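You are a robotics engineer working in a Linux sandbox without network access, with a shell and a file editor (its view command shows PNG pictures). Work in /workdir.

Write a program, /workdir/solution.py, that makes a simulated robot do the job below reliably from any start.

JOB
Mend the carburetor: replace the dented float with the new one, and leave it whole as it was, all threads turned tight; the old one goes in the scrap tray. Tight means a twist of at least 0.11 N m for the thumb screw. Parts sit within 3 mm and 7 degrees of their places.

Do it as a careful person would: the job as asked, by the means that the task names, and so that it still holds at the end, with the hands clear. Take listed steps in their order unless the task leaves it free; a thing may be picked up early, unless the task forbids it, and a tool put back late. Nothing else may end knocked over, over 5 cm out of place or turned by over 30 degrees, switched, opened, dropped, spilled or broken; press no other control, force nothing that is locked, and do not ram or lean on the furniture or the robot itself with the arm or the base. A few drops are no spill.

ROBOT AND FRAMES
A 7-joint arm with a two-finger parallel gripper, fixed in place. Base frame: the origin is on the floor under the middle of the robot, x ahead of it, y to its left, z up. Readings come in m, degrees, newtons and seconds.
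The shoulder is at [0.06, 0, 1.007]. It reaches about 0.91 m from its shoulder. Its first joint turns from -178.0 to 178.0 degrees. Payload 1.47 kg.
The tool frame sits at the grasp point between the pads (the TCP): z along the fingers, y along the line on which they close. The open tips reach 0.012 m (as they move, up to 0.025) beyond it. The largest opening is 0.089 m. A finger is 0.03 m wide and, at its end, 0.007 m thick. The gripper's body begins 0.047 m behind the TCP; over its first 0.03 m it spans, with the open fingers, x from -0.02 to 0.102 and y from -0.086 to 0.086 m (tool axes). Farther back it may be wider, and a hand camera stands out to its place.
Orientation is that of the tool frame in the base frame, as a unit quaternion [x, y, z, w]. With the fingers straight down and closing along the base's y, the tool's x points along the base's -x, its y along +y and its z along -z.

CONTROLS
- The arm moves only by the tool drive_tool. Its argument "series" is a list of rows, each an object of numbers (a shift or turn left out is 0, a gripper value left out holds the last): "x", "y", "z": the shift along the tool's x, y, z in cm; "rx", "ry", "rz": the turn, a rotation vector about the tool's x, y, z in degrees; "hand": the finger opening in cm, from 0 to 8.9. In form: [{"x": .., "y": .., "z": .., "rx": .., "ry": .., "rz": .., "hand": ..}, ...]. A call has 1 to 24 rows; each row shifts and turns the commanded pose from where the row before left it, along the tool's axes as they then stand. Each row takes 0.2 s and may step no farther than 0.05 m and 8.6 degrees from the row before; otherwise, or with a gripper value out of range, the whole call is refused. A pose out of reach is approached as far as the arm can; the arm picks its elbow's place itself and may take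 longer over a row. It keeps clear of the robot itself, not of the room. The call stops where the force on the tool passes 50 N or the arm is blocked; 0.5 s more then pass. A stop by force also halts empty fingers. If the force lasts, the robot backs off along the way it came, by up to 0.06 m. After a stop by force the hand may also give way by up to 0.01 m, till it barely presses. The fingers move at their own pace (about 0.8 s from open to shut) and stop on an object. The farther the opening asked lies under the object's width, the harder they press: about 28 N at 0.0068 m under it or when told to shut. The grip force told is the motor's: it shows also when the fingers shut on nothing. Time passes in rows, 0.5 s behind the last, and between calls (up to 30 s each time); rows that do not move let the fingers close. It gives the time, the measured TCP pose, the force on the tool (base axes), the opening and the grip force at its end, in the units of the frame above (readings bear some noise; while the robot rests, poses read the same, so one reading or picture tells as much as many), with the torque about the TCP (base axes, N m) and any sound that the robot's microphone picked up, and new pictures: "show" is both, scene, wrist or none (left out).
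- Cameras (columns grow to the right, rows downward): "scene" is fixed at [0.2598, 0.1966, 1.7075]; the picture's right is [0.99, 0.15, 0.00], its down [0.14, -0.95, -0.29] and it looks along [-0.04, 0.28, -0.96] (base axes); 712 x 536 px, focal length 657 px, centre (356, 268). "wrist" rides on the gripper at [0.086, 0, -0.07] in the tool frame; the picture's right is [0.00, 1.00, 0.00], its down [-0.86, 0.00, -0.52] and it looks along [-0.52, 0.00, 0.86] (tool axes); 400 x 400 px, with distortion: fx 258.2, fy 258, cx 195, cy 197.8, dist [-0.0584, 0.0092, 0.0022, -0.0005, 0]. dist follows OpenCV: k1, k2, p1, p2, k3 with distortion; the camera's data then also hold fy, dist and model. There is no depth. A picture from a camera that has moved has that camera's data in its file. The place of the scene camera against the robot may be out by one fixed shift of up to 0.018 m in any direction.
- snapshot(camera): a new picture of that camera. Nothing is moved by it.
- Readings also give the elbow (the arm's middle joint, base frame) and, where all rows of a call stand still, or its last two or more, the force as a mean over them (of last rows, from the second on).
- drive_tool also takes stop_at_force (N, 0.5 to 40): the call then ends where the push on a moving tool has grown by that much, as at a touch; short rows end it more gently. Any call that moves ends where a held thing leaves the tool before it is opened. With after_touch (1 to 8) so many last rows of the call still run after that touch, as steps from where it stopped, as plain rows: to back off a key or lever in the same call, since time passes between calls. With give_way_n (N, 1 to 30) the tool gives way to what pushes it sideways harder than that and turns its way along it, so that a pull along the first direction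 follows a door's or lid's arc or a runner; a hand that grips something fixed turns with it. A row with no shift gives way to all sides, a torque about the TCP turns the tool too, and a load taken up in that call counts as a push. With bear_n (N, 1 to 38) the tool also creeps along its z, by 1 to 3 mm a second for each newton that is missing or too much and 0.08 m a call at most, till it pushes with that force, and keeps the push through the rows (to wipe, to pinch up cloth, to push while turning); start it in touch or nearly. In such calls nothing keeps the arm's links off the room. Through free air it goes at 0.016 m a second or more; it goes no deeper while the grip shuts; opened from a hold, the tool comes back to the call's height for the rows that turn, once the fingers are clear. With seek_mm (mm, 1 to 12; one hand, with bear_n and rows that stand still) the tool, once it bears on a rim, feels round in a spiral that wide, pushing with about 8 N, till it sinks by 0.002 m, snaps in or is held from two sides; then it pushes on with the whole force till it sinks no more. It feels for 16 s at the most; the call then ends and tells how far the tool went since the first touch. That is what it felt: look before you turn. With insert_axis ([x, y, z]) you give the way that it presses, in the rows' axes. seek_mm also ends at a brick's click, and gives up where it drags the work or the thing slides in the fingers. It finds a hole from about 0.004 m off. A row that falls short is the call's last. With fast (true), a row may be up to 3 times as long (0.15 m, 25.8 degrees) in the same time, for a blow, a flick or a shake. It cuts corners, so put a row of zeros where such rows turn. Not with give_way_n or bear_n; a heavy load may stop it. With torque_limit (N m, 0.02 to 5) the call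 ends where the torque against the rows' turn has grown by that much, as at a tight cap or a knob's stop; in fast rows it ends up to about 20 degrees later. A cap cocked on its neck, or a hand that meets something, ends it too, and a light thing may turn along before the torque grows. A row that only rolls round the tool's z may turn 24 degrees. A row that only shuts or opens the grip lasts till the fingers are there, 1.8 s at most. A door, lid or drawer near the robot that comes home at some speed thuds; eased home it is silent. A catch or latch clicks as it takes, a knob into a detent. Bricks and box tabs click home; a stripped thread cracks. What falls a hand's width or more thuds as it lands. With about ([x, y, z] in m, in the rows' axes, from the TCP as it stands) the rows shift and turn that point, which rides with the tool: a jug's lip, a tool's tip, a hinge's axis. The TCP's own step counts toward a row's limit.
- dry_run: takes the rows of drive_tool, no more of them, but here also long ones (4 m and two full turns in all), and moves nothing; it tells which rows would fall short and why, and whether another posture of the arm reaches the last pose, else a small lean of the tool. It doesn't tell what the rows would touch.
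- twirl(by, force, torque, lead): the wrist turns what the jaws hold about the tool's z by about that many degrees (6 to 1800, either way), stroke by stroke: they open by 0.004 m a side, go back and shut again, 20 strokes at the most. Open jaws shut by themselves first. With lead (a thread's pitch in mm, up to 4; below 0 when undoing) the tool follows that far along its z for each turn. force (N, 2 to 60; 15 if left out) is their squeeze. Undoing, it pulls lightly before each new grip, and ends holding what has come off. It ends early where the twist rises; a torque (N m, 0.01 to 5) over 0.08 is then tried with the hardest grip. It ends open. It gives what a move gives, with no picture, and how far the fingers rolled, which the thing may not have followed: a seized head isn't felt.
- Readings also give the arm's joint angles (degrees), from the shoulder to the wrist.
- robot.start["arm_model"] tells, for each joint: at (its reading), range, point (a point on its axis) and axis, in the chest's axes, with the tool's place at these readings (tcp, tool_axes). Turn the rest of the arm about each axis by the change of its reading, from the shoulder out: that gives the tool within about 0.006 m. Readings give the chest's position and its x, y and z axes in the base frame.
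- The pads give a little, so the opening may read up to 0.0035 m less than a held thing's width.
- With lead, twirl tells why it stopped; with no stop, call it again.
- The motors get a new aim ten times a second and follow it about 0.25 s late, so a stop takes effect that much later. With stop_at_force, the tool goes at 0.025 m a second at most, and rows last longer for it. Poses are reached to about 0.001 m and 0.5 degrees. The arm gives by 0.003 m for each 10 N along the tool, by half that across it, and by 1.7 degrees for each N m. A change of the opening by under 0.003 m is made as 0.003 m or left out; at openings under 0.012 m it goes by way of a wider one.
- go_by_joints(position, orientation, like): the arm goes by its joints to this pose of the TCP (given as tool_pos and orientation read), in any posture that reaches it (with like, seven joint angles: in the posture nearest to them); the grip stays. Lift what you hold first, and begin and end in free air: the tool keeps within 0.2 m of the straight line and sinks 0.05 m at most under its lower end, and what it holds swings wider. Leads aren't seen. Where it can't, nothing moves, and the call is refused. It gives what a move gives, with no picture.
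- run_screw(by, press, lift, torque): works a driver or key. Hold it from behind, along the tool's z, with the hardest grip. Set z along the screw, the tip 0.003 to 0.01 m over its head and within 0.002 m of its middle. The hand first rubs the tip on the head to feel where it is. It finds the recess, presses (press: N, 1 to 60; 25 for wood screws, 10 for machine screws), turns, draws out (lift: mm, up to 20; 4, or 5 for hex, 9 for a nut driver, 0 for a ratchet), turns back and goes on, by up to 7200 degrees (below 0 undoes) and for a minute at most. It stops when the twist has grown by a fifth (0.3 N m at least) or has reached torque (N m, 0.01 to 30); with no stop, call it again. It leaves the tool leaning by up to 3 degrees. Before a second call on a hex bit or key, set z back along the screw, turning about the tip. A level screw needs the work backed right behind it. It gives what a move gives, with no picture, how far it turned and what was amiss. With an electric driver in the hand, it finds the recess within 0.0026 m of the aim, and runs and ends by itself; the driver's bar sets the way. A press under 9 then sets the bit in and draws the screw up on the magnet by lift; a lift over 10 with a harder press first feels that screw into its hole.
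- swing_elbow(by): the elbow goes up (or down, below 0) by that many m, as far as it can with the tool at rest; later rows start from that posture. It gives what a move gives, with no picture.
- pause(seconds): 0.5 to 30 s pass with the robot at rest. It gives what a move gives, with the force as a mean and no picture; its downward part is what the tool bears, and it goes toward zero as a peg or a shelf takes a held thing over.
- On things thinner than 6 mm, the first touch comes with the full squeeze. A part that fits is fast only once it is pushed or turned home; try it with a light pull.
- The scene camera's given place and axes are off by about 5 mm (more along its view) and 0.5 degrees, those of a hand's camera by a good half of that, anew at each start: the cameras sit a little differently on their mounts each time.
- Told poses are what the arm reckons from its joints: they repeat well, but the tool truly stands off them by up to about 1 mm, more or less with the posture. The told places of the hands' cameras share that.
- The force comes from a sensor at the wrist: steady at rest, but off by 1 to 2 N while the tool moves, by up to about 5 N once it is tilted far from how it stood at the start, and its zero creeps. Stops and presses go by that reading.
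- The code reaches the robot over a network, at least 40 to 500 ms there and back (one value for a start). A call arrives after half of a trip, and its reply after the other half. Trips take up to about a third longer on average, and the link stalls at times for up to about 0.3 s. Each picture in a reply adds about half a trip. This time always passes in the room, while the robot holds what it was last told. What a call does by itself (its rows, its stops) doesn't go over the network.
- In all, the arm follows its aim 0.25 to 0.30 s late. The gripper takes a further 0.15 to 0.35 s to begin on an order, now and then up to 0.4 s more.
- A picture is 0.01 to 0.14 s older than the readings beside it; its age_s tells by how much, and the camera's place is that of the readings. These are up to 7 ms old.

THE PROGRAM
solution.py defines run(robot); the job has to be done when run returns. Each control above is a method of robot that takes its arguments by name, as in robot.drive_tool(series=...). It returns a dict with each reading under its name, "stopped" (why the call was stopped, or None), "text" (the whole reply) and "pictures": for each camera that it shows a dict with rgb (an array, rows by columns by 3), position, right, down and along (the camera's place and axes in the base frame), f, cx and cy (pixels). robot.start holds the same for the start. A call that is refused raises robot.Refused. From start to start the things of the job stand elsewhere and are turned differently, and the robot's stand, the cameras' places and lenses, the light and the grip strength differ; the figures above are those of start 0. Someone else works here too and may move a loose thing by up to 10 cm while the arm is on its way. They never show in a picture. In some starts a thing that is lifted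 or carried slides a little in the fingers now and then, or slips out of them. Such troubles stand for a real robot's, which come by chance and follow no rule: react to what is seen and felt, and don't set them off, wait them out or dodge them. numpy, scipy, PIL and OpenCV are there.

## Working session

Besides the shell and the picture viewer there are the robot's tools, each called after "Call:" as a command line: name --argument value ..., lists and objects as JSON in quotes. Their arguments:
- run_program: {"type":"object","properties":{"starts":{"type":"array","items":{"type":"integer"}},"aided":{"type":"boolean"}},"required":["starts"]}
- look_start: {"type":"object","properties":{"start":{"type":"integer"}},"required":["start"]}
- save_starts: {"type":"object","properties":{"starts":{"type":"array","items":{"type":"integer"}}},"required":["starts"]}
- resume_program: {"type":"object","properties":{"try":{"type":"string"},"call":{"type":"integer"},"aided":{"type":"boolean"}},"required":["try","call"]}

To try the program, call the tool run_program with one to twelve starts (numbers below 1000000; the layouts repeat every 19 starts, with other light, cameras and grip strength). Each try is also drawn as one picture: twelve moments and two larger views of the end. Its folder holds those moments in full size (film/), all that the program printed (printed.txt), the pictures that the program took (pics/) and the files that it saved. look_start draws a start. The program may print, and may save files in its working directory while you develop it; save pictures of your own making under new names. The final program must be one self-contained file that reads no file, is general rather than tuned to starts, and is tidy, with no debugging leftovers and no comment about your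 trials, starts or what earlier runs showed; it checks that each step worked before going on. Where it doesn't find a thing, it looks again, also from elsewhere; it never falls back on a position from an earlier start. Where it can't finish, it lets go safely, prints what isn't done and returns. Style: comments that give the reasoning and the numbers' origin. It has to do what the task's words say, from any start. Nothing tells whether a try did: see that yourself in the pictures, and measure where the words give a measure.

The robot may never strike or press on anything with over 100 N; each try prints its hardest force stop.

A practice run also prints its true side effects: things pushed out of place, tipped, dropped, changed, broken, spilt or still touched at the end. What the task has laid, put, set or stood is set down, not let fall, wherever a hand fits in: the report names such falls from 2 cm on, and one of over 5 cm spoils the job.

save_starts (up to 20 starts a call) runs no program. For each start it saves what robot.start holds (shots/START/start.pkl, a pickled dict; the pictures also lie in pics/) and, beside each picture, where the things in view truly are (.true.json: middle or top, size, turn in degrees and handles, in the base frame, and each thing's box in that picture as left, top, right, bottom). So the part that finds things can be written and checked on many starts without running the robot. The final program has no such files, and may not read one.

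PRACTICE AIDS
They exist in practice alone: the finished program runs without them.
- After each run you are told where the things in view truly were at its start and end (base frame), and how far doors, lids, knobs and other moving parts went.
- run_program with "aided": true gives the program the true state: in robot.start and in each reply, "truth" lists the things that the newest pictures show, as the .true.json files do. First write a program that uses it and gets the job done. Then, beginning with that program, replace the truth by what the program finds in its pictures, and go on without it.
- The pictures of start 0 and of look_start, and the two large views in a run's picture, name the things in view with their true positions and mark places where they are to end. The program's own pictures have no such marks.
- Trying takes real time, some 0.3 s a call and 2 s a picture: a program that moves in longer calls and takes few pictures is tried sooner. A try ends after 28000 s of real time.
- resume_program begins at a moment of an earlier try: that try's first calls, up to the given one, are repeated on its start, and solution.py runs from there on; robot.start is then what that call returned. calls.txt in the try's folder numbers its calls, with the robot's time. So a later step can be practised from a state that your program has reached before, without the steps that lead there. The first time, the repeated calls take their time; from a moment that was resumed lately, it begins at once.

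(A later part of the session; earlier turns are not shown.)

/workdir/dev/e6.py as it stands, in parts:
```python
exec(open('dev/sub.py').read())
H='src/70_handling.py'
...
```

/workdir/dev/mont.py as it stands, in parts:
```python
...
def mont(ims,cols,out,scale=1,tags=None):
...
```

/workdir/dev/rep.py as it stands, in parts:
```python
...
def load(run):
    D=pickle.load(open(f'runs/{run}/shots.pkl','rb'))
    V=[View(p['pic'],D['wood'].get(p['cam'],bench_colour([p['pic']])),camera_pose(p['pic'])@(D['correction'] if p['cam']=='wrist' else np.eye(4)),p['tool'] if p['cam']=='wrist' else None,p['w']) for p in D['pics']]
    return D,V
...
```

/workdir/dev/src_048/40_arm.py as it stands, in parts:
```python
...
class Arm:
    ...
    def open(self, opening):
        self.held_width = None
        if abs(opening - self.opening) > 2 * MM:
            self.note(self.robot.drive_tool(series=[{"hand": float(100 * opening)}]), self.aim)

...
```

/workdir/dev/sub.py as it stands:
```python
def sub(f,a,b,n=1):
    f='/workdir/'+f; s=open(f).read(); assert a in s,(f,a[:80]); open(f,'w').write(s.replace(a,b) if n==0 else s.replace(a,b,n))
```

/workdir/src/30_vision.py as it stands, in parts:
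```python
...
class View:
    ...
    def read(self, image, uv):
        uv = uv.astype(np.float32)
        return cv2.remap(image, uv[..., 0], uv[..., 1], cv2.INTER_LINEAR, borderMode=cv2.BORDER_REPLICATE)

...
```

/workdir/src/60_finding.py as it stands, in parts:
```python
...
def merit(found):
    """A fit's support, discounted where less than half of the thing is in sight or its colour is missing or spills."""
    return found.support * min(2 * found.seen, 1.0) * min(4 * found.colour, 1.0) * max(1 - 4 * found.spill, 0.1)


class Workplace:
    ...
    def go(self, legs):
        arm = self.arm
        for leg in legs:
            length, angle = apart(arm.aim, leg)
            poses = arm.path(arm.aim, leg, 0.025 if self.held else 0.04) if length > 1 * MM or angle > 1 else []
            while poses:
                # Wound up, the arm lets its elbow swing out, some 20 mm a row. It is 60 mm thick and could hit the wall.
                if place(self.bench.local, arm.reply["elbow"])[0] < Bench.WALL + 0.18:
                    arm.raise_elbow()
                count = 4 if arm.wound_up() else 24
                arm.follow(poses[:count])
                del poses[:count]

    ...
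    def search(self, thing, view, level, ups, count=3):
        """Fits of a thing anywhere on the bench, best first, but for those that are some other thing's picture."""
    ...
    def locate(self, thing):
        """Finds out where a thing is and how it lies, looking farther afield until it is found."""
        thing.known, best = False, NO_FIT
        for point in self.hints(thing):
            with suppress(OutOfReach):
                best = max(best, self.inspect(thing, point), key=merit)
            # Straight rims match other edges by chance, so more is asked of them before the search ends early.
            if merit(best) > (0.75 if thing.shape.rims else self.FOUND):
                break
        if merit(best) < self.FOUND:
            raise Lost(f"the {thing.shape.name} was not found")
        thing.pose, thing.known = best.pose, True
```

```bash
cd /workdir; grep "EXP\|recognise\|= plan\|!!\|confirm\|regard\|lower" runs/050_start126/log.txt | cut -c1-260 | head -90
```

```text
 131    0.0 = plan air horn Seat  grip [-0.0 31.0 39.6 | 180.0 0.0 180.0] cost 0.0+4+4 tool [0.0 31.0 39.6 | -180.0 0.0 -180.0] to [0.0 31.0 39.6 | -180.0 0.0 -180.0] open 0.06 -> Seat cpu 0.6
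 136  542.6   = confirm air horn True [0.0 0.0 0.0 | 0.0 0.0 0.0] d [ 0.3 -0.  -0. ] 0.1 sup 0.85 seen 0.92 col 0.87 TRUTH-est [0.7 0.2 0.2] yaw -0 tilt 0
 139  547.2   = confirm air horn True [0.2 -0.0 -0.0 | -0.0 -0.0 0.0] d [0.3 0.  0. ] 0.0 sup 0.85 seen 0.87 col 0.76 TRUTH-est [0.6 0.2 0.2] yaw -0 tilt 0
 146  555.2 EXP drop at -4 98
 158  575.2   = recognise air horn [111.9 13.7 -83.6 | 0.0 32.3 0.2] 0.95 cpu 22.1
 172  622.8   = recognise new float [78.7 -88.9 -104.7 | -42.7 -0.0 -0.0] 0.81 cpu 19.7
 181  657.1   = recognise screw block [199.8 96.9 -115.0 | -156.3 -0.0 0.0] 0.74 cpu 0.9
 193  676.3   = recognise screw block [200.0 96.6 -115.0 | -156.2 -0.0 0.0] 0.77 cpu 1.0
 194  676.3   = plan air horn Seat  grip [-3.9 31.0 39.1 | 180.0 15.0 180.0] cost 0.0+22+19 tool [129.5 44.6 -48.3 | 180.0 -17.3 179.8] to [-3.9 31.0 39.1 | 180.0 15.0 180.0] open 0.06 -> Seat 
 198  685.8     = confirm air horn True [111.9 13.7 -83.6 | 0.0 32.3 0.2] d [-0.3  0.1  0. ] 0.3 sup 0.87 seen 0.92 col 0.65 TRUTH-est [1.1 0.1 0.6] yaw -0 tilt 32
 201  691.6     = confirm air horn True [111.7 13.8 -83.6 | -0.1 32.3 0.2] d [0.3 0.2 0. ] 0.2 sup 0.65 seen 0.81 col 0.50 TRUTH-est [0.9 0.  0.6] yaw -0 tilt 32
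 215  707.6     = regard  [7.6 -31.0 38.6 | 180.0 -15.0 180.0] taken [7.6 -31.0 38.6 | 180.0 -15.0 180.0] (0.89 [ 0.1  0.1 -1.5] -0.0) (0.91 [-0.   0.1 -1.5] -0.2) TRUTH-est [ 0.9 -0.3  1.3] yaw -0 tilt 0 
 217  710.8     = regard  [7.6 -31.0 38.6 | 180.0 -15.0 180.0] taken [7.6 -31.0 38.6 | 180.0 -15.0 180.0] (0.90 [ 0.2 -0.  -1.6] -0.0) (0.91 [ 0.  -0.  -1.6] -0.2) TRUTH-est [ 0.7 -0.   1.4] yaw -0 tilt 0 
 219  715.9     = lower Seat True gap -0.7 target [0.0 0.0 0.0 | 0.0 0.0 0.0] 
 231  732.0 EXP 0 -> [111.9 13.7 -83.6 | 0.0 32.3 0.2] lean 32 ok calls 83 n 148
 232  732.0 = plan air horn Seat  grip [-0.0 31.0 39.6 | 180.0 0.0 180.0] cost 0.0+4+4 tool [-0.2 31.2 39.6 | -179.7 -0.0 180.0] to [0.0 31.0 39.6 | -180.0 0.0 -180.0] open 0.06 -> Seat 
 236  739.6   = confirm air horn True [-0.1 0.2 -0.0 | 0.3 0.0 0.0] d [ 0.5  0.2 -0. ] 0.1 sup 0.84 seen 0.92 col 0.86 TRUTH-est [ 0.7 -0.1  0.2] yaw -0 tilt 0
 239  744.2   = confirm air horn True [0.2 0.3 -0.0 | 0.3 0.0 0.0] d [ 0.4 -0.   0. ] 0.0 sup 0.80 seen 0.87 col 0.78 TRUTH-est [ 0.5 -0.1  0.2] yaw -0 tilt 0
 246  752.2 EXP drop at -14 93
 258  772.1   = recognise air horn [84.8 -194.3 -57.1 | -178.9 0.4 -71.9] 0.56 cpu 20.4
 274  821.2   = recognise air horn [196.9 48.1 -73.8 | -173.3 0.5 147.1] 0.88 cpu 20.4
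 288  867.5   = recognise new float [57.4 -175.6 -104.7 | 60.2 0.0 -0.0] 0.77 cpu 22.0
 297  905.6   = recognise scrap tray [-40.3 -135.2 -115.0 | 67.6 0.0 -0.0] 0.73 cpu 1.8
 307  922.6   = recognise screw block [71.0 112.1 -115.0 | 175.4 0.0 0.0] 0.18 cpu 0.9
 322  946.7   = recognise screw block [-56.5 -167.9 -115.0 | 158.5 0.0 0.0] 0.23 cpu 0.8
 338  970.5   = recognise screw block [107.4 46.3 -115.0 | 90.6 0.0 -0.0] 0.33 cpu 0.9
 353  990.4   = recognise screw block [206.8 113.9 -115.0 | -150.3 -0.0 0.0] 0.73 cpu 1.0
 371 1010.2   = recognise screw block [98.4 235.6 -115.0 | 173.5 0.0 0.0] 0.24 cpu 0.9
 392 1039.9   = recognise screw block [59.7 261.3 -115.0 | 166.3 0.0 0.0] 0.26 cpu 0.7
 402 1057.0   = recognise screw block [-29.2 -92.6 -115.0 | 158.3 0.0 0.0] 0.23 cpu 0.8
 418 1081.7   = recognise screw block [-59.2 -166.3 -115.0 | 158.3 0.0 0.0] 0.26 cpu 0.8
 424 1092.8   = plan air horn Seat None cpu 0.5
 433 1109.4     = recognise air horn [196.8 48.0 -73.7 | -173.3 0.5 147.1] 0.90 cpu 4.3
 442 1125.0     = recognise screw block [206.7 113.7 -115.0 | -150.2 -0.0 0.0] 0.74 cpu 1.0
 454 1140.8     = recognise screw block [206.8 113.7 -115.0 | -150.3 -0.0 0.0] 0.73 cpu 1.0
 466 1160.8     = recognise screw block [-67.2 -142.8 -115.0 | 67.3 0.0 -0.0] 0.16 cpu 0.8
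 476 1173.1     = recognise screw block [206.6 114.1 -115.0 | -150.6 -0.0 0.0] 0.74 cpu 0.9
 488 1189.6     = recognise screw block [206.8 114.1 -115.0 | -150.5 -0.0 0.0] 0.68 cpu 0.9
 500 1208.6     = recognise screw block [-30.1 -100.9 -115.0 | 158.1 0.0 0.0] 0.21 cpu 0.8
 512 1225.7     = recognise screw block [206.9 113.7 -115.0 | -150.3 -0.0 0.0] 0.73 cpu 1.0
 524 1248.4     = recognise screw block [-54.1 -164.8 -115.0 | 158.5 0.0 0.0] 0.29 cpu 0.8
 545 1273.5     = recognise screw block [51.6 259.5 -115.0 | 164.2 0.0 0.0] 0.20 cpu 0.7
 557 1290.8     = recognise screw block [206.8 114.0 -115.0 | -150.5 -0.0 0.0] 0.75 cpu 0.9
 557 1290.8   = plan air horn Seat None 
 573 1325.0     = recognise air horn [228.9 46.4 -74.2 | -175.6 0.3 147.1] 0.93 cpu 22.5
 582 1359.0     = recognise screw block [214.8 113.3 -115.0 | -149.7 -0.0 0.0] 0.68 cpu 1.0
 594 1374.6     = recognise screw block [214.8 113.3 -115.0 | -149.5 -0.0 0.0] 0.71 cpu 0.9
 606 1391.5     = recognise screw block [214.8 113.3 -115.0 | -149.6 -0.0 0.0] 0.69 cpu 1.0
 618 1407.7     = recognise screw block [214.7 113.3 -115.0 | -149.6 -0.0 0.0] 0.67 cpu 1.0
 633 1427.9     = recognise screw block [214.8 113.2 -115.0 | -149.7 -0.0 0.0] 0.68 
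 645 1446.4     = recognise screw block [-27.8 -101.2 -115.0 | 158.2 0.0 0.0] 0.25 cpu 0.8
 657 1462.3     = recognise screw block [214.9 113.4 -115.0 | -149.6 -0.0 0.0] 0.69 cpu 1.0
 677 1490.4     = recognise screw block [213.3 113.3 -115.0 | -149.9 -0.0 0.0] 0.18 cpu 0.7
 686 1502.9     = recognise screw block [214.8 113.2 -115.0 | -149.7 -0.0 0.0] 0.68 cpu 0.9
 701 1523.4     = recognise screw block [214.9 113.4 -115.0 | -149.6 -0.0 0.0] 0.70 cpu 1.0
 711 1537.2     = recognise screw block [214.6 113.2 -115.0 | -149.6 -0.0 0.0] 0.65 
 715 1543.8   = plan air horn Seat  grip [54.4 -2.7 -15.1 | 106.1 -25.7 -33.7] cost 90+26+48 tool [175.4 31.8 -63.3 | 79.9 -6.2 154.8] to [224.6 -84.2 -29.9 | 164.6 -2.5 -85.7] open 0.052000000000000005 -> Tipping 
 720 1551.2     = confirm air horn True [228.9 46.4 -74.2 | -175.6 0.3 147.1] d [-0.3  0.3  0. ] 0.1 sup 0.94 seen 0.99 col 0.78 TRUTH-est [ 1.5 -0.  -0.9] yaw -176 tilt 147
 724 1558.2     = confirm air horn True [228.7 46.5 -74.2 | -175.7 0.3 147.1] d [ 0.2  0.1 -0. ] 0.2 sup 0.93 seen 0.87 col 0.74 TRUTH-est [ 1.4 -0.1 -0.9] yaw -176 tilt 147
 726 1561.4   !! pick air horn Trouble it slipped out of the fingers
 739 1589.2     = recognise air horn [241.9 62.1 -81.1 | 9.0 0.3 30.1] 0.52 cpu 22.3
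 759 1638.4     = recognise air horn [74.6 245.8 -59.8 | -6.7 -0.8 -116.6] 0.62 cpu 19.2
 768 1673.2     = recognise air horn [242.6 57.6 -73.7 | -171.0 0.0 147.3] 0.91 cpu 4.9
 777 1688.9     = recognise screw block [223.0 121.8 -115.0 | -143.4 -0.0 0.0] 0.70 cpu 0.9
 789 1704.0     = recognise screw block [212.1 113.8 -115.0 | -143.5 -0.0 0.0] 0.40 cpu 0.9
 801 1721.4     = recognise screw block [223.1 121.8 -115.0 | -143.6 -0.0 0.0] 0.69 cpu 0.9
 812 1738.8     = recognise screw block [-30.6 -101.5 -115.0 | 155.2 0.0 0.0] 0.25 cpu 0.5
 827 1763.0     = recognise screw block [-60.5 -166.5 -115.0 | 157.6 0.0 0.0] 0.24 cpu 0.7
 845 1791.0     = recognise screw block [-245.6 271.0 -115.0 | 173.5 0.0 0.0] 0.32 cpu 0.7
 857 1808.4     = recognise screw block [223.2 121.9 -115.0 | -143.5 -0.0 0.0] 0.68 cpu 0.9
 877 1836.2     = recognise screw block [59.5 261.3 -115.0 | 166.0 0.0 0.0] 0.24 cpu 0.7
 887 1853.5     = recognise screw block [-27.4 -93.7 -115.0 | 158.2 0.0 0.0] 0.27 cpu 0.8
 902 1871.6     = recognise screw block [222.9 121.8 -115.0 | -143.5 -0.0 0.0] 0.69 cpu 0.9
 906 1877.1   = plan air horn Seat  grip [61.0 -2.7 -13.0 | 110.4 -22.5 -44.1] cost 80+35+48 tool [183.8 38.9 -64.2 | 80.0 -8.4 146.8] to [231.1 -77.8 -23.4 | 164.6 2.5 -94.3] open 0.041 -> Tipping 
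 911 1884.8     = confirm air horn True [242.6 57.6 -73.7 | -171.0 0.0 147.3] d [-0.8  0.9 -0. ] 0.0 sup 0.91 seen 0.99 col 0.80 TRUTH-est [ 0.9  0.6 -1.4] yaw -171 tilt 147
 915 1892.0     = confirm air horn True [242.2 58.0 -73.7 | -171.0 0.0 147.3] d [-0.1  0.2 -0. ] 0.2 sup 0.85 seen 0.91 col 0.77 TRUTH-est [ 1.   0.5 -1.4] yaw -171 tilt 147
 931 1911.5     = regard  [41.2 3.0 68.1 | -179.9 60.0 -89.9] taken [34.7 3.0 56.9 | -180.0 60.0 -90.0] (0.62 [ 6.5  0.  11.2] -0.0) (0.61 [ 6.6  0.  11.3] 0.1) TRUTH-est [ 13.3 -10.3   0.9] yaw 73 tilt 57 
 933 1915.5     = regard  [40.9 3.0 68.0 | -179.8 60.0 -89.7] taken [34.7 3.0 56.9 | -180.0 60.0 -90.0] (0.74 [ 6.2 -0.7 11.1] 0.0) (0.80 [ 6.7 -0.7 11.9] 1.6) TRUTH-est [ 12.  -10.9   1.6] yaw 72 tilt 56 
 935 1918.2     = lower Tipping True gap 9.4 target [196.8 -108.0 -65.9 | 44.7 -55.0 -0.0] 
 950 1946.8     = recognise air horn [213.0 -100.1 -115.0 | 62.8 0.0 0.0] 0.97 cpu 4.4
 951 1946.8   = plan air horn Seat  grip [0.0 31.0 39.6 | 0.0 0.0 180.0] cost 0.0+1+5 tool [185.4 -85.9 -75.4 | 62.8 0.0 -180.0] to [0.0 31.0 39.6 | 0.0 0.0 180.0] open 0.06 -> Seat 
 955 1956.9     = confirm air horn False [213.0 -100.1 -115.0 | 62.8 0.0 0.0] d [ 1.4  1.3 -0. ] 0.2 sup 0.12 seen 0.92 col 0.32 TRUTH-est [18.4 87.9  0.2] yaw 62 tilt 0
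 955 1956.9   !! pick air horn Trouble the air horn is not where it was
 965 1973.4     = recognise air horn [230.7 -12.5 -115.0 | 61.7 0.0 -0.0] 0.93 cpu 4.3
 974 1993.0     = recognise screw block [211.9 128.1 -115.0 | 50.0 0.0 -0.0] 0.76 cpu 0.9
 975 1993.0   = plan air horn Seat  grip [0.0 31.0 39.6 | 0.0 0.0 180.0] cost 0.0+1+5 tool [203.4 2.2 -75.4 | 61.7 0.0 180.0] to [0.0 31.0 39.6 | 0.0 0.0 180.0] open 0.06 -> Seat 
 979 1999.2     = confirm air horn True [230.7 -12.5 -115.0 | 61.7 0.0 -0.0] d [-0.2 -0.6 -0. ] 0.2 sup 0.93 seen 0.92 col 0.82 TRUTH-est [0.7 0.6 0.2] yaw 62 tilt 0
 982 2003.8     = confirm air horn True [230.6 -12.8 -115.0 | 61.6 0.0 0.0] d [ 0.1 -0.2  0. ] 0.1 sup 0.79 seen 0.89 col 0.76 TRUTH-est [0.7 0.7 0.2] yaw 62 tilt 0
 998 2020.6     = regard  [0.2 31.0 39.2 | 0.0 0.0 180.0] taken [0.2 31.0 39.2 | 0.0 0.0 180.0] (0.91 [ 0.4  0.3 -0.3] 0.0) (0.87 [ 0.3  0.3 -0.2] 0.1) TRUTH-est [ 0.9 -0.4 -0.3] yaw -0 tilt 0 
1000 2023.7     = regard  [0.2 31.0 39.2 | 0.0 0.0 180.0] taken [0.2 31.0 39.2 | 0.0 0.0 180.0] (0.84 [0.3 0.3 0. ] 0.0) (0.87 [ 0.4  0.2 -0. ] 0.2) TRUTH-est [ 0.8 -0.5  0.3] yaw -0 tilt 0 
```

```bash
cd /workdir; grep "EXP\|recognise\|= plan\|!!\|confirm\|regard\|lower" runs/050_start126/log.txt | cut -c1-260 | tail -n +91; sed -n '/^ 915/,/^ 950/p' runs/050_start126/log.txt | grep -v "search" | cut -c1-200
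```

```text
1002 2028.6     = lower Seat True gap 0.1 target [0.0 0.0 0.0 | 0.0 0.0 0.0] 
1014 2044.3 EXP 1 -> [196.9 48.1 -73.8 | -173.3 0.5 147.1] lean 147 ok calls 766 n 248
1015 2044.3 = plan air horn Seat  grip [-0.0 31.0 39.6 | 180.0 0.0 180.0] cost 0.0+4+4 tool [-0.1 31.3 39.6 | -179.8 -0.0 180.0] to [0.0 31.0 39.6 | -180.0 0.0 -180.0] open 0.06 -> Seat 
1019 2048.8   = confirm air horn True [-0.0 0.3 -0.0 | 0.2 0.0 0.0] d [ 0.5  0.1 -0. ] 0.1 sup 0.88 seen 0.92 col 0.81 TRUTH-est [ 0.6 -0.1  0.2] yaw -0 tilt 0
1022 2053.3   = confirm air horn True [0.3 0.4 -0.0 | 0.1 0.0 0.0] d [0.1 0.3 0. ] 0.1 sup 0.87 seen 0.87 col 0.76 TRUTH-est [ 0.6 -0.3  0.2] yaw -0 tilt 0
1029 2061.1 EXP drop at -10 91
1041 2080.9   = recognise air horn [207.7 12.4 -79.5 | 152.4 -0.9 162.4] 0.86 cpu 4.7
1050 2100.3   = recognise scrap tray [-40.0 -134.5 -115.0 | 67.9 0.0 -0.0] 0.72 cpu 1.6
1060 2117.1   = recognise screw block [212.1 128.9 -115.0 | 49.5 0.0 -0.0] 0.77 cpu 1.0
1061 2117.1   = plan air horn Seat  grip [-56.1 -15.0 -12.7 | 90.0 -0.0 30.0] cost 60+35+37 tool [249.1 -29.7 -72.8 | 62.1 -17.6 -149.0] to [-220.0 -65.4 -27.2 | 164.7 0.0 85.0] open 0.047 -> Tipping 
1065 2124.5     = confirm air horn True [207.7 12.4 -79.5 | 152.4 -0.9 162.4] d [-0.4 -1.   0. ] 0.0 sup 0.80 seen 0.96 col 0.90 TRUTH-est [ 1.1 -0.1 -0.5] yaw 152 tilt 162
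1069 2133.6     = confirm air horn True [207.5 12.0 -79.5 | 152.4 -0.9 162.4] d [-0.2 -0.7  0. ] 0.0 sup 0.59 seen 0.86 col 0.85 TRUTH-est [ 1.1 -0.1 -0.5] yaw 152 tilt 162
1095 2166.4     = regard  [13.6 -3.0 76.5 | 72.9 -90.0 -163.0] taken [13.8 -3.0 62.2 | -90.0 -90.0 0.0] (0.67 [-0.2 -0.4 14.3] 0.0) (0.70 [-0.  -0.3 15. ] 1.1) TRUTH-est [ 2.7 -2.   1.6] yaw 67 tilt 56 
1097 2170.1     = regard  [13.4 -3.0 77.3 | -77.9 -90.0 -12.1] taken [13.8 -3.0 62.2 | -90.0 -90.0 0.0] (0.62 [-0.4 -0.4 15.1] 0.0) (0.58 [-1.  -0.6 11.4] -5.7) TRUTH-est [ 3.1 -2.6  1.7] yaw 67 tilt 56 
1099 2173.3     = lower Tipping True gap 1.4 target [-223.3 -20.3 -65.9 | 74.7 55.0 -0.0] 
1114 2205.1     = recognise air horn [-224.5 -30.8 -115.0 | 72.6 0.0 0.0] 0.93 cpu 4.6
1115 2205.1   = plan air horn Seat  grip [0.0 31.0 39.6 | 0.0 0.0 180.0] cost 0.0+3+5 tool [-254.1 -21.5 -75.4 | 72.6 0.0 -180.0] to [0.0 31.0 39.6 | 0.0 0.0 180.0] open 0.06 -> Seat 
1119 2214.4     = confirm air horn True [-224.5 -30.8 -115.0 | 72.6 0.0 0.0] d [-0.1 -0.5 -0. ] 0.2 sup 0.96 seen 0.92 col 0.80 TRUTH-est [ 0.4 -0.2  0.2] yaw 72 tilt 0
1122 2218.9     = confirm air horn True [-224.6 -31.1 -115.0 | 72.5 0.0 0.0] d [-0.1 -0.2  0. ] 0.1 sup 0.76 seen 0.90 col 0.71 TRUTH-est [ 0.5 -0.1  0.2] yaw 72 tilt 0
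1137 2235.0   !! put Seat RuntimeError cap
 915 1892.0     PIC 207
 915 1892.0     = confirm air horn True [242.2 58.0 -73.7 | -171.0 0.0 147.3] d [-0.1  0.2 -0. ] 0.2 sup 0.85 seen 0.91 col 0.77 TRUTH-est [ 1.   0.5 -1.4] yaw -171 tilt 147
 916 1893.1     drive 1 {'stop_at_force': 5} [183.8 38.7 -64.1 | 80.1 -8.6 146.8] F [0.1, 0.0, -1.1] w 0.0412 J 70 39 -23 105 -29 44 40  
 917 1894.7     drive 1  [184.5 38.9 -60.6 | 79.3 -8.7 146.1] F [-1.5, -3.0, 4.8] w 0.0196 J 70 39 -24 104 -29 45 41  
 918 1900.2     drive 24 {'stop_at_force': 14} [184.1 40.6 29.5 | 79.8 -8.3 147.2] F [0.5, -0.2, -5.6] w 0.0059 J 70 28 -23 103 -29 55 34  
 919 1901.5     drive 3 {'stop_at_force': 14} [183.6 40.2 40.6 | 80.0 -8.2 146.9] F [0.4, 0.0, -5.4] w 0.0059 J 70 28 -23 103 -29 56 34  
 919 1901.5   > put Tipping
 920 1901.5     dry would fall short: row 3, 4 (row 3: the arm is stretched; short by 0.002 m and 18.0 degrees; no clear posture reaches the last pose from here; it does 
 921 1901.5     dry would fall short: row 3, 4 (row 3: the arm is stretched; short by 0.002 m and 18.0 degrees; no clear posture reaches the last pose from here; it does 
 922 1901.5     dry would fall short: row 3, 4 (row 3: the arm is stretched; short by 0.001 m and 12.0 degrees; no clear posture reaches the last pose from here; it does 
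 923 1901.5     dry would fall short: row 3, 4 (row 3: the arm is stretched; short by 0.001 m and 12.0 degrees; no clear posture reaches the last pose from here; it does 
 926 1904.3     drive 2  [183.1 39.5 69.8 | 80.0 -8.2 146.9] F [0.4, -0.3, -5.3] w 0.0059 J 70 25 -23 102 -29 60 32  
 927 1908.9     drive 18  [223.9 -82.9 70.3 | 152.9 24.2 -141.2] F [0.9, 1.1, -4.8] w 0.0059 J 43 39 -10 75 -3 110 -67  
 928 1910.0     drive 2  [223.4 -83.9 42.5 | 153.1 24.1 -140.8] F [0.8, 0.5, -4.8] w 0.0059 J 43 41 -10 78 -2 106 -67  
 931 1911.5     PIC 208
 931 1911.5     = regard  [41.2 3.0 68.1 | -179.9 60.0 -89.9] taken [34.7 3.0 56.9 | -180.0 60.0 -90.0] (0.62 [ 6.5  0.  11.2] -0.0) (0.61 [ 6.6  0.  11.3] 0.1) TRUTH-est [ 13.3 -10.3   0.9] yaw 73 ti
 932 1914.6     drive 9 {'stop_at_force': 5} [229.5 -78.6 10.4 | 153.1 24.1 -140.7] F [0.8, 0.4, -4.1] w 0.0059 J 42 44 -9 77 -2 104 -67 stopped in row 9: the force on the tool changed by as much as w
 933 1915.5     PIC 209
 933 1915.5     = regard  [40.9 3.0 68.0 | -179.8 60.0 -89.7] taken [34.7 3.0 56.9 | -180.0 60.0 -90.0] (0.74 [ 6.2 -0.7 11.1] 0.0) (0.80 [ 6.7 -0.7 11.9] 1.6) TRUTH-est [ 12.  -10.9   1.6] yaw 72 til
 934 1916.7       drive 1 {'stop_at_force': 8} [228.1 -78.6 10.9 | 153.0 24.0 -140.9] F [1.5, -0.1, -1.9] w 0.0059 J 42 44 -9 77 -2 103 -67  
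 935 1918.2       drive 12 {'stop_at_force': 3} [227.8 -78.8 10.1 | 153.0 24.0 -140.9] F [0.7, 0.5, -3.5] w 0.0059 J 42 44 -9 77 -2 103 -67 stopped in row 4: the force on the tool changed by as much a
 935 1918.2     = lower Tipping True gap 9.4 target [196.8 -108.0 -65.9 | 44.7 -55.0 -0.0] 
 936 1919.7     drive 1  [227.8 -78.6 10.3 | 152.9 24.0 -141.3] F [0.4, 0.5, -0.7] w 0.0497 J 42 44 -9 78 -2 103 -66  
 937 1922.0     drive 8 {'stop_at_force': 8} [241.1 -66.2 -15.2 | 152.9 24.0 -141.3] F [0.4, 0.4, -1.0] w 0.0497 J 40 49 -9 73 -2 102 -67  
 938 1924.4     drive 8 {'stop_at_force': 8} [249.0 -57.6 -44.3 | 152.9 24.0 -141.3] F [0.6, 0.5, -1.0] w 0.0497 J 40 54 -9 69 -2 101 -68  
 939 1926.9     drive 9 {'stop_at_force': 8} [274.4 -33.3 -43.2 | 152.9 24.0 -141.3] F [0.4, 0.5, -0.7] w 0.0497 J 37 62 -9 53 -3 108 -70  
 940 1928.5     drive 4 {'stop_at_force': 14} [274.2 -32.7 -30.0 | 152.9 24.1 -141.4] F [0.6, 0.3, -1.2] w 0.0497 J 37 62 -9 53 -3 109 -70  
 940 1928.5   > locate air horn
 942 1932.6     drive 16  [210.6 -111.4 52.5 | 77.6 -24.9 -180.0] F [-0.2, -0.6, -0.8] w 0.0497 J 30 -14 3 156 3 13 -2  
 943 1934.3     drive 1  [210.1 -111.1 51.6 | 77.7 -24.9 179.9] F [0.0, -0.5, -0.8] w 0.0877 J 30 -14 4 157 2 12 -1  
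 944 1935.2     PIC 210
 946 1940.1     drive 12  [186.1 -85.6 50.2 | 152.9 -4.6 -179.9] F [0.0, -0.2, -0.6] w 0.0877 J 45 0 -10 131 6 47 -77  
 947 1941.0     PIC 211
 949 1945.9     drive 19  [243.4 -99.1 50.6 | 2.3 -4.8 -180.0] F [-0.1, 0.0, -0.8] w 0.0877 J 38 0 -7 132 -6 47 78  
 950 1946.8     PIC 212
```

```bash
cd /workdir && OMP_NUM_THREADS=1 timeout 300 python3 - <<'E'
import sys; sys.argv=['x']
exec(open('dev/rep.py').read())
D,V=load('050_start126')
ns=[p['n'] for p in D['pics']]
want=[152,268,433,573,720,724,911,915,931,933,944,950]
idx=[int(np.argmin(np.abs(np.array(ns)-n))) for n in want]
mont([V[i].rgb for i in idx],4,'v/m.png',1,[str(ns[i]) for i in idx])
E
```

```text
(no output)
```

View /workdir/v/m.png

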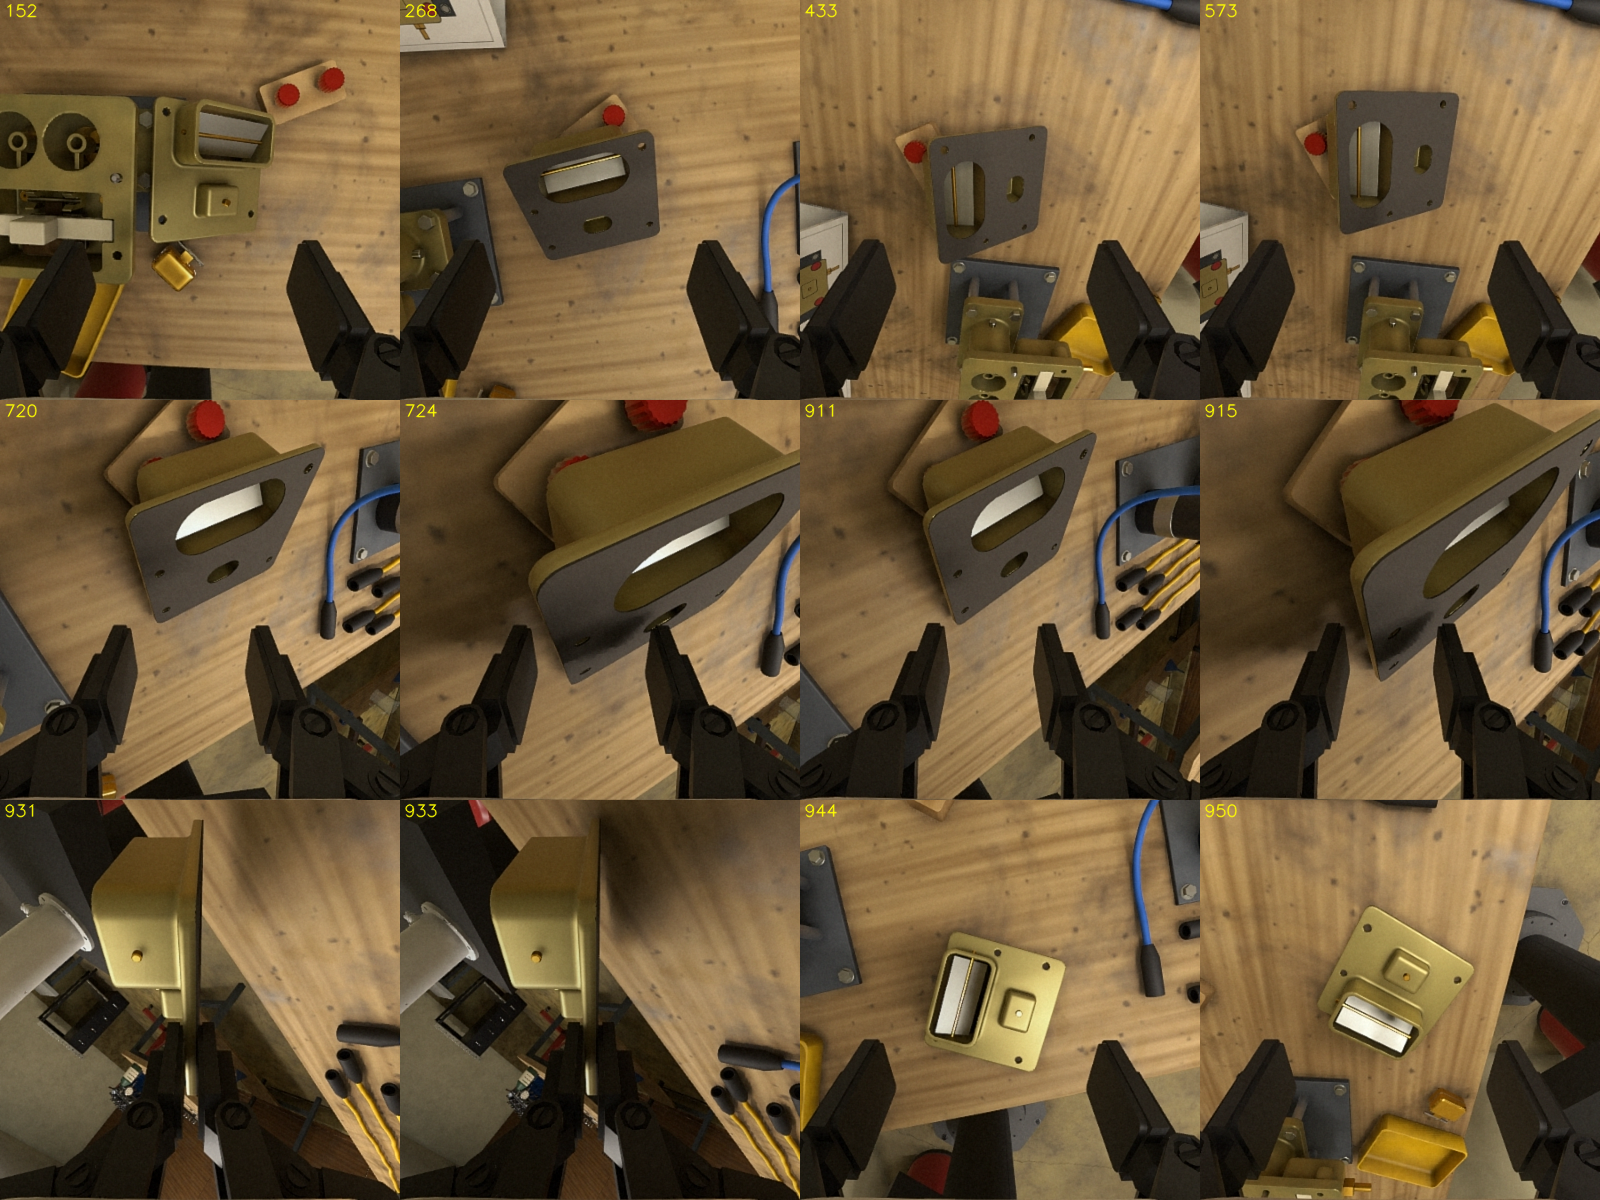

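```bash
cd /workdir && for nm in "screw block" "baffle" "scrap tray"; do grep -h "= refine $nm" runs/0[2-5]*/log.txt | python3 -c "
import sys,re,numpy as np
m=[]
for l in sys.stdin:
    a=re.search(r'sup ([\d.]+) seen ([\d.]+) col ([\d.]+)',l); s,e,c=map(float,a.groups())
    t=re.search(r'TRUTH-est \[([^\]]+)\]',l)
    err=np.linalg.norm([float(x) for x in t.group(1).split()]) if t else -1
    m.append((s*min(2*e,1)*min(4*c,1),err))
m=np.array(m); g=m[(m[:,1]>=0)&(m[:,1]<4),0]; print('$nm',len(g),np.percentile(g,[0,1,5,25,50,95]).round(2)); f=m[m[:,1]>=4]; print(f[np.argsort(-f[:,0])][:10].round(2).tolist(), np.sort(m[m[:,1]<0,0])[-5:].round(2))
"; done; awk 'length>120 {print FILENAME": "FNR}' src/*.py
```

```text
screw block 256 [0.18 0.67 0.69 0.98 1.   1.  ]
[[0.4, 14.35], [0.33, 121.06], [0.32, 493.01], [0.29, 382.44], [0.27, 331.08], [0.27, 317.74], [0.26, 209.09], [0.26, 387.04], [0.25, 324.37], [0.25, 338.6]] [0.98 0.98 0.98 0.98 0.98]
baffle 361 [0.56 0.59 0.68 0.79 0.84 0.98]
[[0.86, 14.47], [0.84, 16.64], [0.84, 4.24], [0.84, 51.91], [0.83, 15.78], [0.83, 15.11], [0.82, 15.98], [0.82, 15.78], [0.82, 15.5], [0.82, 120.93]] [0.97 0.98 0.98 0.99 0.99]
scrap tray 132 [0.39 0.41 0.46 0.75 0.81 0.89]
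[[0.64, 4.04], [0.4, 4.21], [0.31, 4.91], [0.31, 17.62], [0.26, 17.9]] [0.81 0.81 0.81 0.82 0.82]
src/60_finding.py: 160
```

```bash
cd /workdir && python3 - <<'E'
exec(open('dev/sub.py').read())
sub('src/60_finding.py','''            # Straight rims match other edges by chance, so more is asked of them before the search ends early.
            if merit(best) > (0.75 if thing.shape.rims else self.FOUND):''','''            # These two have the carburetor's colours, and their straight rims match its edges by chance. So more is
            # asked of them before the search ends early.
            if merit(best) > (0.72 if thing in (self.horn, self.baffle) else self.FOUND):''')
sub('src/60_finding.py','''                # Wound up, the arm lets its elbow swing out, some 20 mm a row. It is 60 mm thick and could hit the wall.''',
'''                # Wound up, the arm lets its elbow swing out towards the wall, some 20 mm a row.''')
E
dev/build.sh final; awk 'length>120' solution.py; python3 -m pyflakes solution.py 2>/dev/null; cp -r src dev/src_051; cp solution.py dev/solution_051.py; grep -n -i "debug\|trial\|start [0-9]\|runs\b" solution.py | head
```

```text
2342 lines
```

Call:
run_program --starts '[131,132,133,134,135,136,137,138,139,140,141,142]'

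```text
start 131: the program ran to its end; ended at 1365 s after 543 calls; force stops 0; side effects: none; picture: runs/051_start131/film.png
truly, at the start (base frame, m): new float middle [0.335, 0.532, 0.73], turned -119.0 degrees; air horn middle [0.344, 0.386, 0.854], turned -45.0 degrees; thumb screw middle [0.28, 0.393, 0.843], turned -45.0 degrees; thumb screw middle [0.351, 0.322, 0.843], turned -45.0 degrees; scrap top [0.196, 0.573, 0.724], turned -28.0 degrees
truly, at the end (base frame, m): air horn middle [0.344, 0.386, 0.854], turned -45.0 degrees; thumb screw middle [0.28, 0.393, 0.843], turned -148.0 degrees; thumb screw middle [0.351, 0.322, 0.843], turned -163.0 degrees; dented float middle [0.196, 0.581, 0.734], turned -12.0 degrees; scrap top [0.196, 0.573, 0.724], turned -28.0 degrees; screw block middle [0.53, 0.332, 0.729], turned -45.0 degrees; scrap tray middle [0.196, 0.573, 0.734], turned -28.0 degrees; leaflet middle [0.507, 0.654, 0.853], turned -32.0 degrees

start 132: the program ran to its end; ended at 1681 s after 559 calls; force stops 0; side effects: none; picture: runs/051_start132/film.png
truly, at the start (base frame, m): new float middle [0.45, 0.331, 0.73], turned -136.0 degrees; air horn middle [0.344, 0.457, 0.854], turned -45.0 degrees; thumb screw middle [0.28, 0.464, 0.843], turned -45.0 degrees; thumb screw middle [0.351, 0.393, 0.843], turned -45.0 degrees; scrap top [0.192, 0.588, 0.724], turned -158.0 degrees
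truly, at the end (base frame, m): air horn middle [0.344, 0.457, 0.854], turned -45.0 degrees; thumb screw middle [0.28, 0.464, 0.843], turned -156.0 degrees; thumb screw middle [0.351, 0.393, 0.843], turned -125.0 degrees; dented float middle [0.196, 0.596, 0.734], turned -23.0 degrees; scrap top [0.192, 0.588, 0.724], turned -158.0 degrees; scrap tray middle [0.192, 0.588, 0.734], turned -158.0 degrees; screw block middle [0.533, 0.407, 0.729], turned -46.0 degrees; leaflet middle [0.477, 0.749, 0.853], turned -60.0 degrees

start 133: the program ran to its end; ended at 1744 s after 606 calls; force stops 0; side effects: none; picture: runs/051_start133/film.png
truly, at the start (base frame, m): new float middle [0.473, 0.334, 0.73], turned 129.0 degrees; air horn middle [0.344, 0.457, 0.854], turned -45.0 degrees; thumb screw middle [0.28, 0.464, 0.843], turned -45.0 degrees; thumb screw middle [0.351, 0.393, 0.843], turned -45.0 degrees; scrap top [0.251, 0.643, 0.724], turned -64.0 degrees; screw block middle [0.53, 0.403, 0.729], turned -45.0 degrees; coil lead middle [0.648, 0.189, 0.816]
truly, at the end (base frame, m): air horn middle [0.344, 0.457, 0.854], turned -45.0 degrees; thumb screw middle [0.28, 0.464, 0.843], turned 55.0 degrees; thumb screw middle [0.351, 0.393, 0.843], turned 84.0 degrees; dented float middle [0.255, 0.652, 0.734], turned -17.0 degrees; scrap top [0.251, 0.643, 0.724], turned -64.0 degrees; screw block middle [0.532, 0.402, 0.729], turned -46.0 degrees; scrap tray middle [0.251, 0.643, 0.734], turned -64.0 degrees; leaflet middle [0.572, 0.662, 0.853], turned -54.0 degrees

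start 134: the program ran to its end; ended at 1499 s after 569 calls; force stops 0; side effects: none; picture: runs/051_start134/film.png
truly, at the start (base frame, m): new float middle [0.496, -0.225, 0.73], turned 178.0 degrees; air horn middle [0.466, -0.07, 0.854], turned -90.0 degrees; thumb screw middle [0.426, -0.02, 0.843], turned -90.0 degrees; thumb screw middle [0.426, -0.12, 0.843], turned -90.0 degrees; scrap top [0.563, 0.122, 0.724], turned -90.0 degrees; scrap tray middle [0.563, 0.122, 0.734], turned -90.0 degrees
truly, at the end (base frame, m): air horn middle [0.466, -0.07, 0.854], turned -90.0 degrees; thumb screw middle [0.426, -0.02, 0.843], turned -119.0 degrees; thumb screw middle [0.426, -0.12, 0.843], turned 108.0 degrees; dented float middle [0.57, 0.122, 0.734], turned -90.0 degrees; scrap top [0.563, 0.122, 0.724], turned -90.0 degrees; screw block middle [0.56, -0.241, 0.729], turned -90.0 degrees; scrap tray middle [0.563, 0.122, 0.734], turned -90.0 degrees; leaflet middle [0.765, -0.072, 0.853], turned -87.0 degrees

start 135: the program ran to its end; ended at 1446 s after 599 calls; force stops 0; side effects: none; picture: runs/051_start135/film.png
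truly, at the start (base frame, m): new float middle [0.285, 0.305, 0.73], turned 0.0 degrees; air horn middle [0.308, 0.421, 0.854], turned -45.0 degrees; thumb screw middle [0.245, 0.429, 0.843], turned -45.0 degrees; thumb screw middle [0.315, 0.358, 0.843], turned -45.0 degrees; scrap top [0.125, 0.586, 0.724], turned -21.0 degrees; scrap tray middle [0.125, 0.586, 0.734], turned -21.0 degrees
truly, at the end (base frame, m): air horn middle [0.309, 0.422, 0.854], turned -45.0 degrees; thumb screw middle [0.245, 0.429, 0.843], turned -168.0 degrees; thumb screw middle [0.315, 0.358, 0.843], turned -124.0 degrees; dented float middle [0.125, 0.593, 0.734], turned -6.0 degrees; scrap top [0.125, 0.586, 0.724], turned -21.0 degrees; screw block middle [0.496, 0.37, 0.729], turned -47.0 degrees; scrap tray middle [0.125, 0.586, 0.734], turned -21.0 degrees; leaflet middle [0.477, 0.687, 0.853], turned -53.0 degrees

start 136: the program ran to its end; ended at 1471 s after 550 calls; force stops 0; side effects: none; picture: runs/051_start136/film.png
truly, at the start (base frame, m): new float middle [0.521, 0.211, 0.73], turned 131.0 degrees; air horn middle [0.379, 0.351, 0.854], turned -45.0 degrees; thumb screw middle [0.315, 0.358, 0.843], turned -45.0 degrees; thumb screw middle [0.386, 0.287, 0.843], turned -45.0 degrees; scrap top [0.293, 0.523, 0.724], turned -36.0 degrees; screw block middle [0.566, 0.297, 0.729], turned -45.0 degrees; coil lead middle [0.683, 0.083, 0.816]
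truly, at the end (base frame, m): air horn middle [0.379, 0.351, 0.854], turned -45.0 degrees; thumb screw middle [0.315, 0.358, 0.843], turned -56.0 degrees; thumb screw middle [0.386, 0.287, 0.843], turned -154.0 degrees; dented float middle [0.294, 0.53, 0.734], turned -21.0 degrees; scrap top [0.293, 0.523, 0.724], turned -36.0 degrees; scrap tray middle [0.293, 0.523, 0.734], turned -36.0 degrees; screw block middle [0.566, 0.297, 0.729], turned -45.0 degrees; leaflet middle [0.572, 0.596, 0.853], turned -39.0 degrees

start 137: the program ran to its end; ended at 1446 s after 553 calls; force stops 0; side effects: none; picture: runs/051_start137/film.png
truly, at the start (base frame, m): new float middle [0.395, -0.26, 0.73], turned 132.0 degrees; air horn middle [0.466, -0.07, 0.854], turned -90.0 degrees; thumb screw middle [0.426, -0.02, 0.843], turned -90.0 degrees; thumb screw middle [0.426, -0.12, 0.843], turned -90.0 degrees; scrap top [0.454, 0.178, 0.724], turned -71.0 degrees; lead boot middle [0.482, -0.54, 0.865], turned -90.0 degrees; coil lead middle [0.492, -0.474, 0.816]; lead boot middle [0.368, -0.445, 0.729], turned -91.0 degrees; lead boot middle [0.4, -0.511, 0.729], turned 0.0 degrees; lead boot middle [0.334, -0.511, 0.729], turned 0.0 degrees; screw block middle [0.56, -0.24, 0.729], turned -90.0 degrees; lead boot middle [0.367, -0.566, 0.729], turned 0.0 degrees; lead boot middle [0.301, -0.566, 0.729], turned 0.0 degrees
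truly, at the end (base frame, m): air horn middle [0.466, -0.07, 0.854], turned -90.0 degrees; thumb screw middle [0.426, -0.02, 0.843], turned -151.0 degrees; thumb screw middle [0.426, -0.12, 0.843], turned -103.0 degrees; dented float middle [0.461, 0.182, 0.734], turned -71.0 degrees; scrap top [0.454, 0.178, 0.724], turned -71.0 degrees; screw block middle [0.56, -0.24, 0.729], turned -90.0 degrees; leaflet middle [0.743, -0.167, 0.853], turned -96.0 degrees; scrap tray middle [0.454, 0.178, 0.734], turned -71.0 degrees

start 138: the program ran to its end; ended at 1373 s after 562 calls; force stops 0; side effects: none; picture: runs/051_start138/film.png
truly, at the start (base frame, m): new float middle [0.489, -0.075, 0.73], turned 178.0 degrees; air horn middle [0.466, 0.08, 0.854], turned -90.0 degrees; thumb screw middle [0.426, 0.13, 0.843], turned -90.0 degrees; thumb screw middle [0.426, 0.03, 0.843], turned -90.0 degrees; scrap top [0.551, 0.251, 0.724], turned -95.0 degrees; coil lead middle [0.492, -0.324, 0.816]; lead boot middle [0.482, -0.39, 0.865], turned -90.0 degrees; lead boot middle [0.368, -0.295, 0.729], turned -91.0 degrees; screw block middle [0.56, -0.09, 0.729], turned -90.0 degrees; lead boot middle [0.334, -0.361, 0.729], turned 0.0 degrees; lead boot middle [0.4, -0.361, 0.729], turned 0.0 degrees
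truly, at the end (base frame, m): air horn middle [0.466, 0.08, 0.854], turned -90.0 degrees; thumb screw middle [0.426, 0.13, 0.843], turned 167.0 degrees; thumb screw middle [0.426, 0.03, 0.843], turned 154.0 degrees; dented float middle [0.558, 0.252, 0.734], turned -65.0 degrees; scrap top [0.551, 0.251, 0.724], turned -95.0 degrees; scrap tray middle [0.551, 0.251, 0.734], turned -95.0 degrees; screw block middle [0.562, -0.089, 0.729], turned -90.0 degrees; leaflet middle [0.781, 0.195, 0.853], turned -89.0 degrees

start 139: the program ran to its end; ended at 1312 s after 515 calls; force stops 0; side effects: none; picture: runs/051_start139/film.png
truly, at the start (base frame, m): new float middle [0.384, 0.205, 0.73], turned -34.0 degrees; air horn middle [0.344, 0.386, 0.854], turned -45.0 degrees; thumb screw middle [0.28, 0.393, 0.843], turned -45.0 degrees; thumb screw middle [0.351, 0.322, 0.843], turned -45.0 degrees; scrap top [0.287, 0.611, 0.724], turned -54.0 degrees; scrap tray middle [0.287, 0.611, 0.734], turned -54.0 degrees
truly, at the end (base frame, m): air horn middle [0.344, 0.386, 0.854], turned -45.0 degrees; thumb screw middle [0.28, 0.393, 0.843], turned -170.0 degrees; thumb screw middle [0.351, 0.322, 0.843], turned -153.0 degrees; screw block middle [0.531, 0.332, 0.729], turned -45.0 degrees; leaflet middle [0.611, 0.493, 0.853], turned -34.0 degrees; scrap tray middle [0.287, 0.611, 0.734], turned -54.0 degrees

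start 140: the program ran to its end; ended at 1382 s after 527 calls; force stops 0; side effects: none; picture: runs/051_start140/film.png
truly, at the start (base frame, m): new float middle [0.513, 0.247, 0.73], turned -120.0 degrees; air horn middle [0.379, 0.351, 0.854], turned -45.0 degrees; thumb screw middle [0.315, 0.358, 0.843], turned -45.0 degrees; thumb screw middle [0.386, 0.287, 0.843], turned -45.0 degrees; scrap top [0.217, 0.471, 0.724], turned -25.0 degrees; coil lead middle [0.683, 0.083, 0.816]; screw block middle [0.566, 0.297, 0.729], turned -45.0 degrees; lead boot middle [0.575, 0.016, 0.729], turned -46.0 degrees; lead boot middle [0.723, 0.03, 0.865], turned -45.0 degrees
truly, at the end (base frame, m): air horn middle [0.379, 0.35, 0.854], turned -45.0 degrees; thumb screw middle [0.315, 0.358, 0.843], turned -82.0 degrees; thumb screw middle [0.386, 0.287, 0.843], turned -139.0 degrees; dented float middle [0.218, 0.477, 0.734], turned -8.0 degrees; scrap top [0.217, 0.471, 0.724], turned -25.0 degrees; scrap tray middle [0.217, 0.471, 0.734], turned -25.0 degrees; screw block middle [0.566, 0.297, 0.729], turned -45.0 degrees; leaflet middle [0.525, 0.645, 0.853], turned -33.0 degrees

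start 141: the program ran to its end; ended at 1442 s after 559 calls; force stops 0; side effects: none; picture: runs/051_start141/film.png
truly, at the start (base frame, m): new float middle [0.572, 0.157, 0.73], turned 93.0 degrees; air horn middle [0.616, 0.28, 0.854], turned -90.0 degrees; thumb screw middle [0.576, 0.33, 0.843], turned -90.0 degrees; thumb screw middle [0.576, 0.23, 0.843], turned -90.0 degrees; scrap top [0.487, 0.259, 0.724], turned -7.0 degrees; lead boot middle [0.632, -0.19, 0.865], turned -90.0 degrees; lead boot middle [0.451, -0.216, 0.729], turned 0.0 degrees; lead boot middle [0.484, -0.161, 0.729], turned 0.0 degrees; coil lead middle [0.642, -0.124, 0.816]
truly, at the end (base frame, m): air horn middle [0.616, 0.28, 0.854], turned -90.0 degrees; thumb screw middle [0.576, 0.33, 0.843], turned 173.0 degrees; thumb screw middle [0.576, 0.23, 0.843], turned -151.0 degrees; dented float middle [0.482, 0.264, 0.734], turned 53.0 degrees; scrap top [0.487, 0.259, 0.724], turned -7.0 degrees; scrap tray middle [0.487, 0.259, 0.734], turned -7.0 degrees; screw block middle [0.71, 0.11, 0.729], turned -90.0 degrees; leaflet middle [0.917, 0.351, 0.853], turned -92.0 degrees
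truly, parts that move: light switch rocker turns from -7 (shut) to 7 (open) degrees: 7 at the start, 7 to 7 on the way, 7 at the end

start 142: the program ran to its end; ended at 1533 s after 570 calls; force stops 0; side effects: none; picture: runs/051_start142/film.png
truly, at the start (base frame, m): new float middle [0.429, 0.137, 0.73], turned -133.0 degrees; air horn middle [0.466, 0.03, 0.854], turned -90.0 degrees; thumb screw middle [0.426, 0.08, 0.843], turned -90.0 degrees; thumb screw middle [0.426, -0.02, 0.843], turned -90.0 degrees; scrap top [0.573, 0.219, 0.724], turned -115.0 degrees; scrap tray middle [0.573, 0.219, 0.734], turned -115.0 degrees
truly, at the end (base frame, m): air horn middle [0.466, 0.03, 0.854], turned -90.0 degrees; thumb screw middle [0.426, 0.08, 0.843], turned -128.0 degrees; thumb screw middle [0.426, -0.02, 0.843], turned 161.0 degrees; dented float middle [0.581, 0.222, 0.734], turned -81.0 degrees; scrap top [0.573, 0.219, 0.724], turned -115.0 degrees; screw block middle [0.56, -0.139, 0.729], turned -90.0 degrees; scrap tray middle [0.573, 0.219, 0.734], turned -115.0 degrees; leaflet middle [0.789, 0.059, 0.853], turned -86.0 degrees
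```

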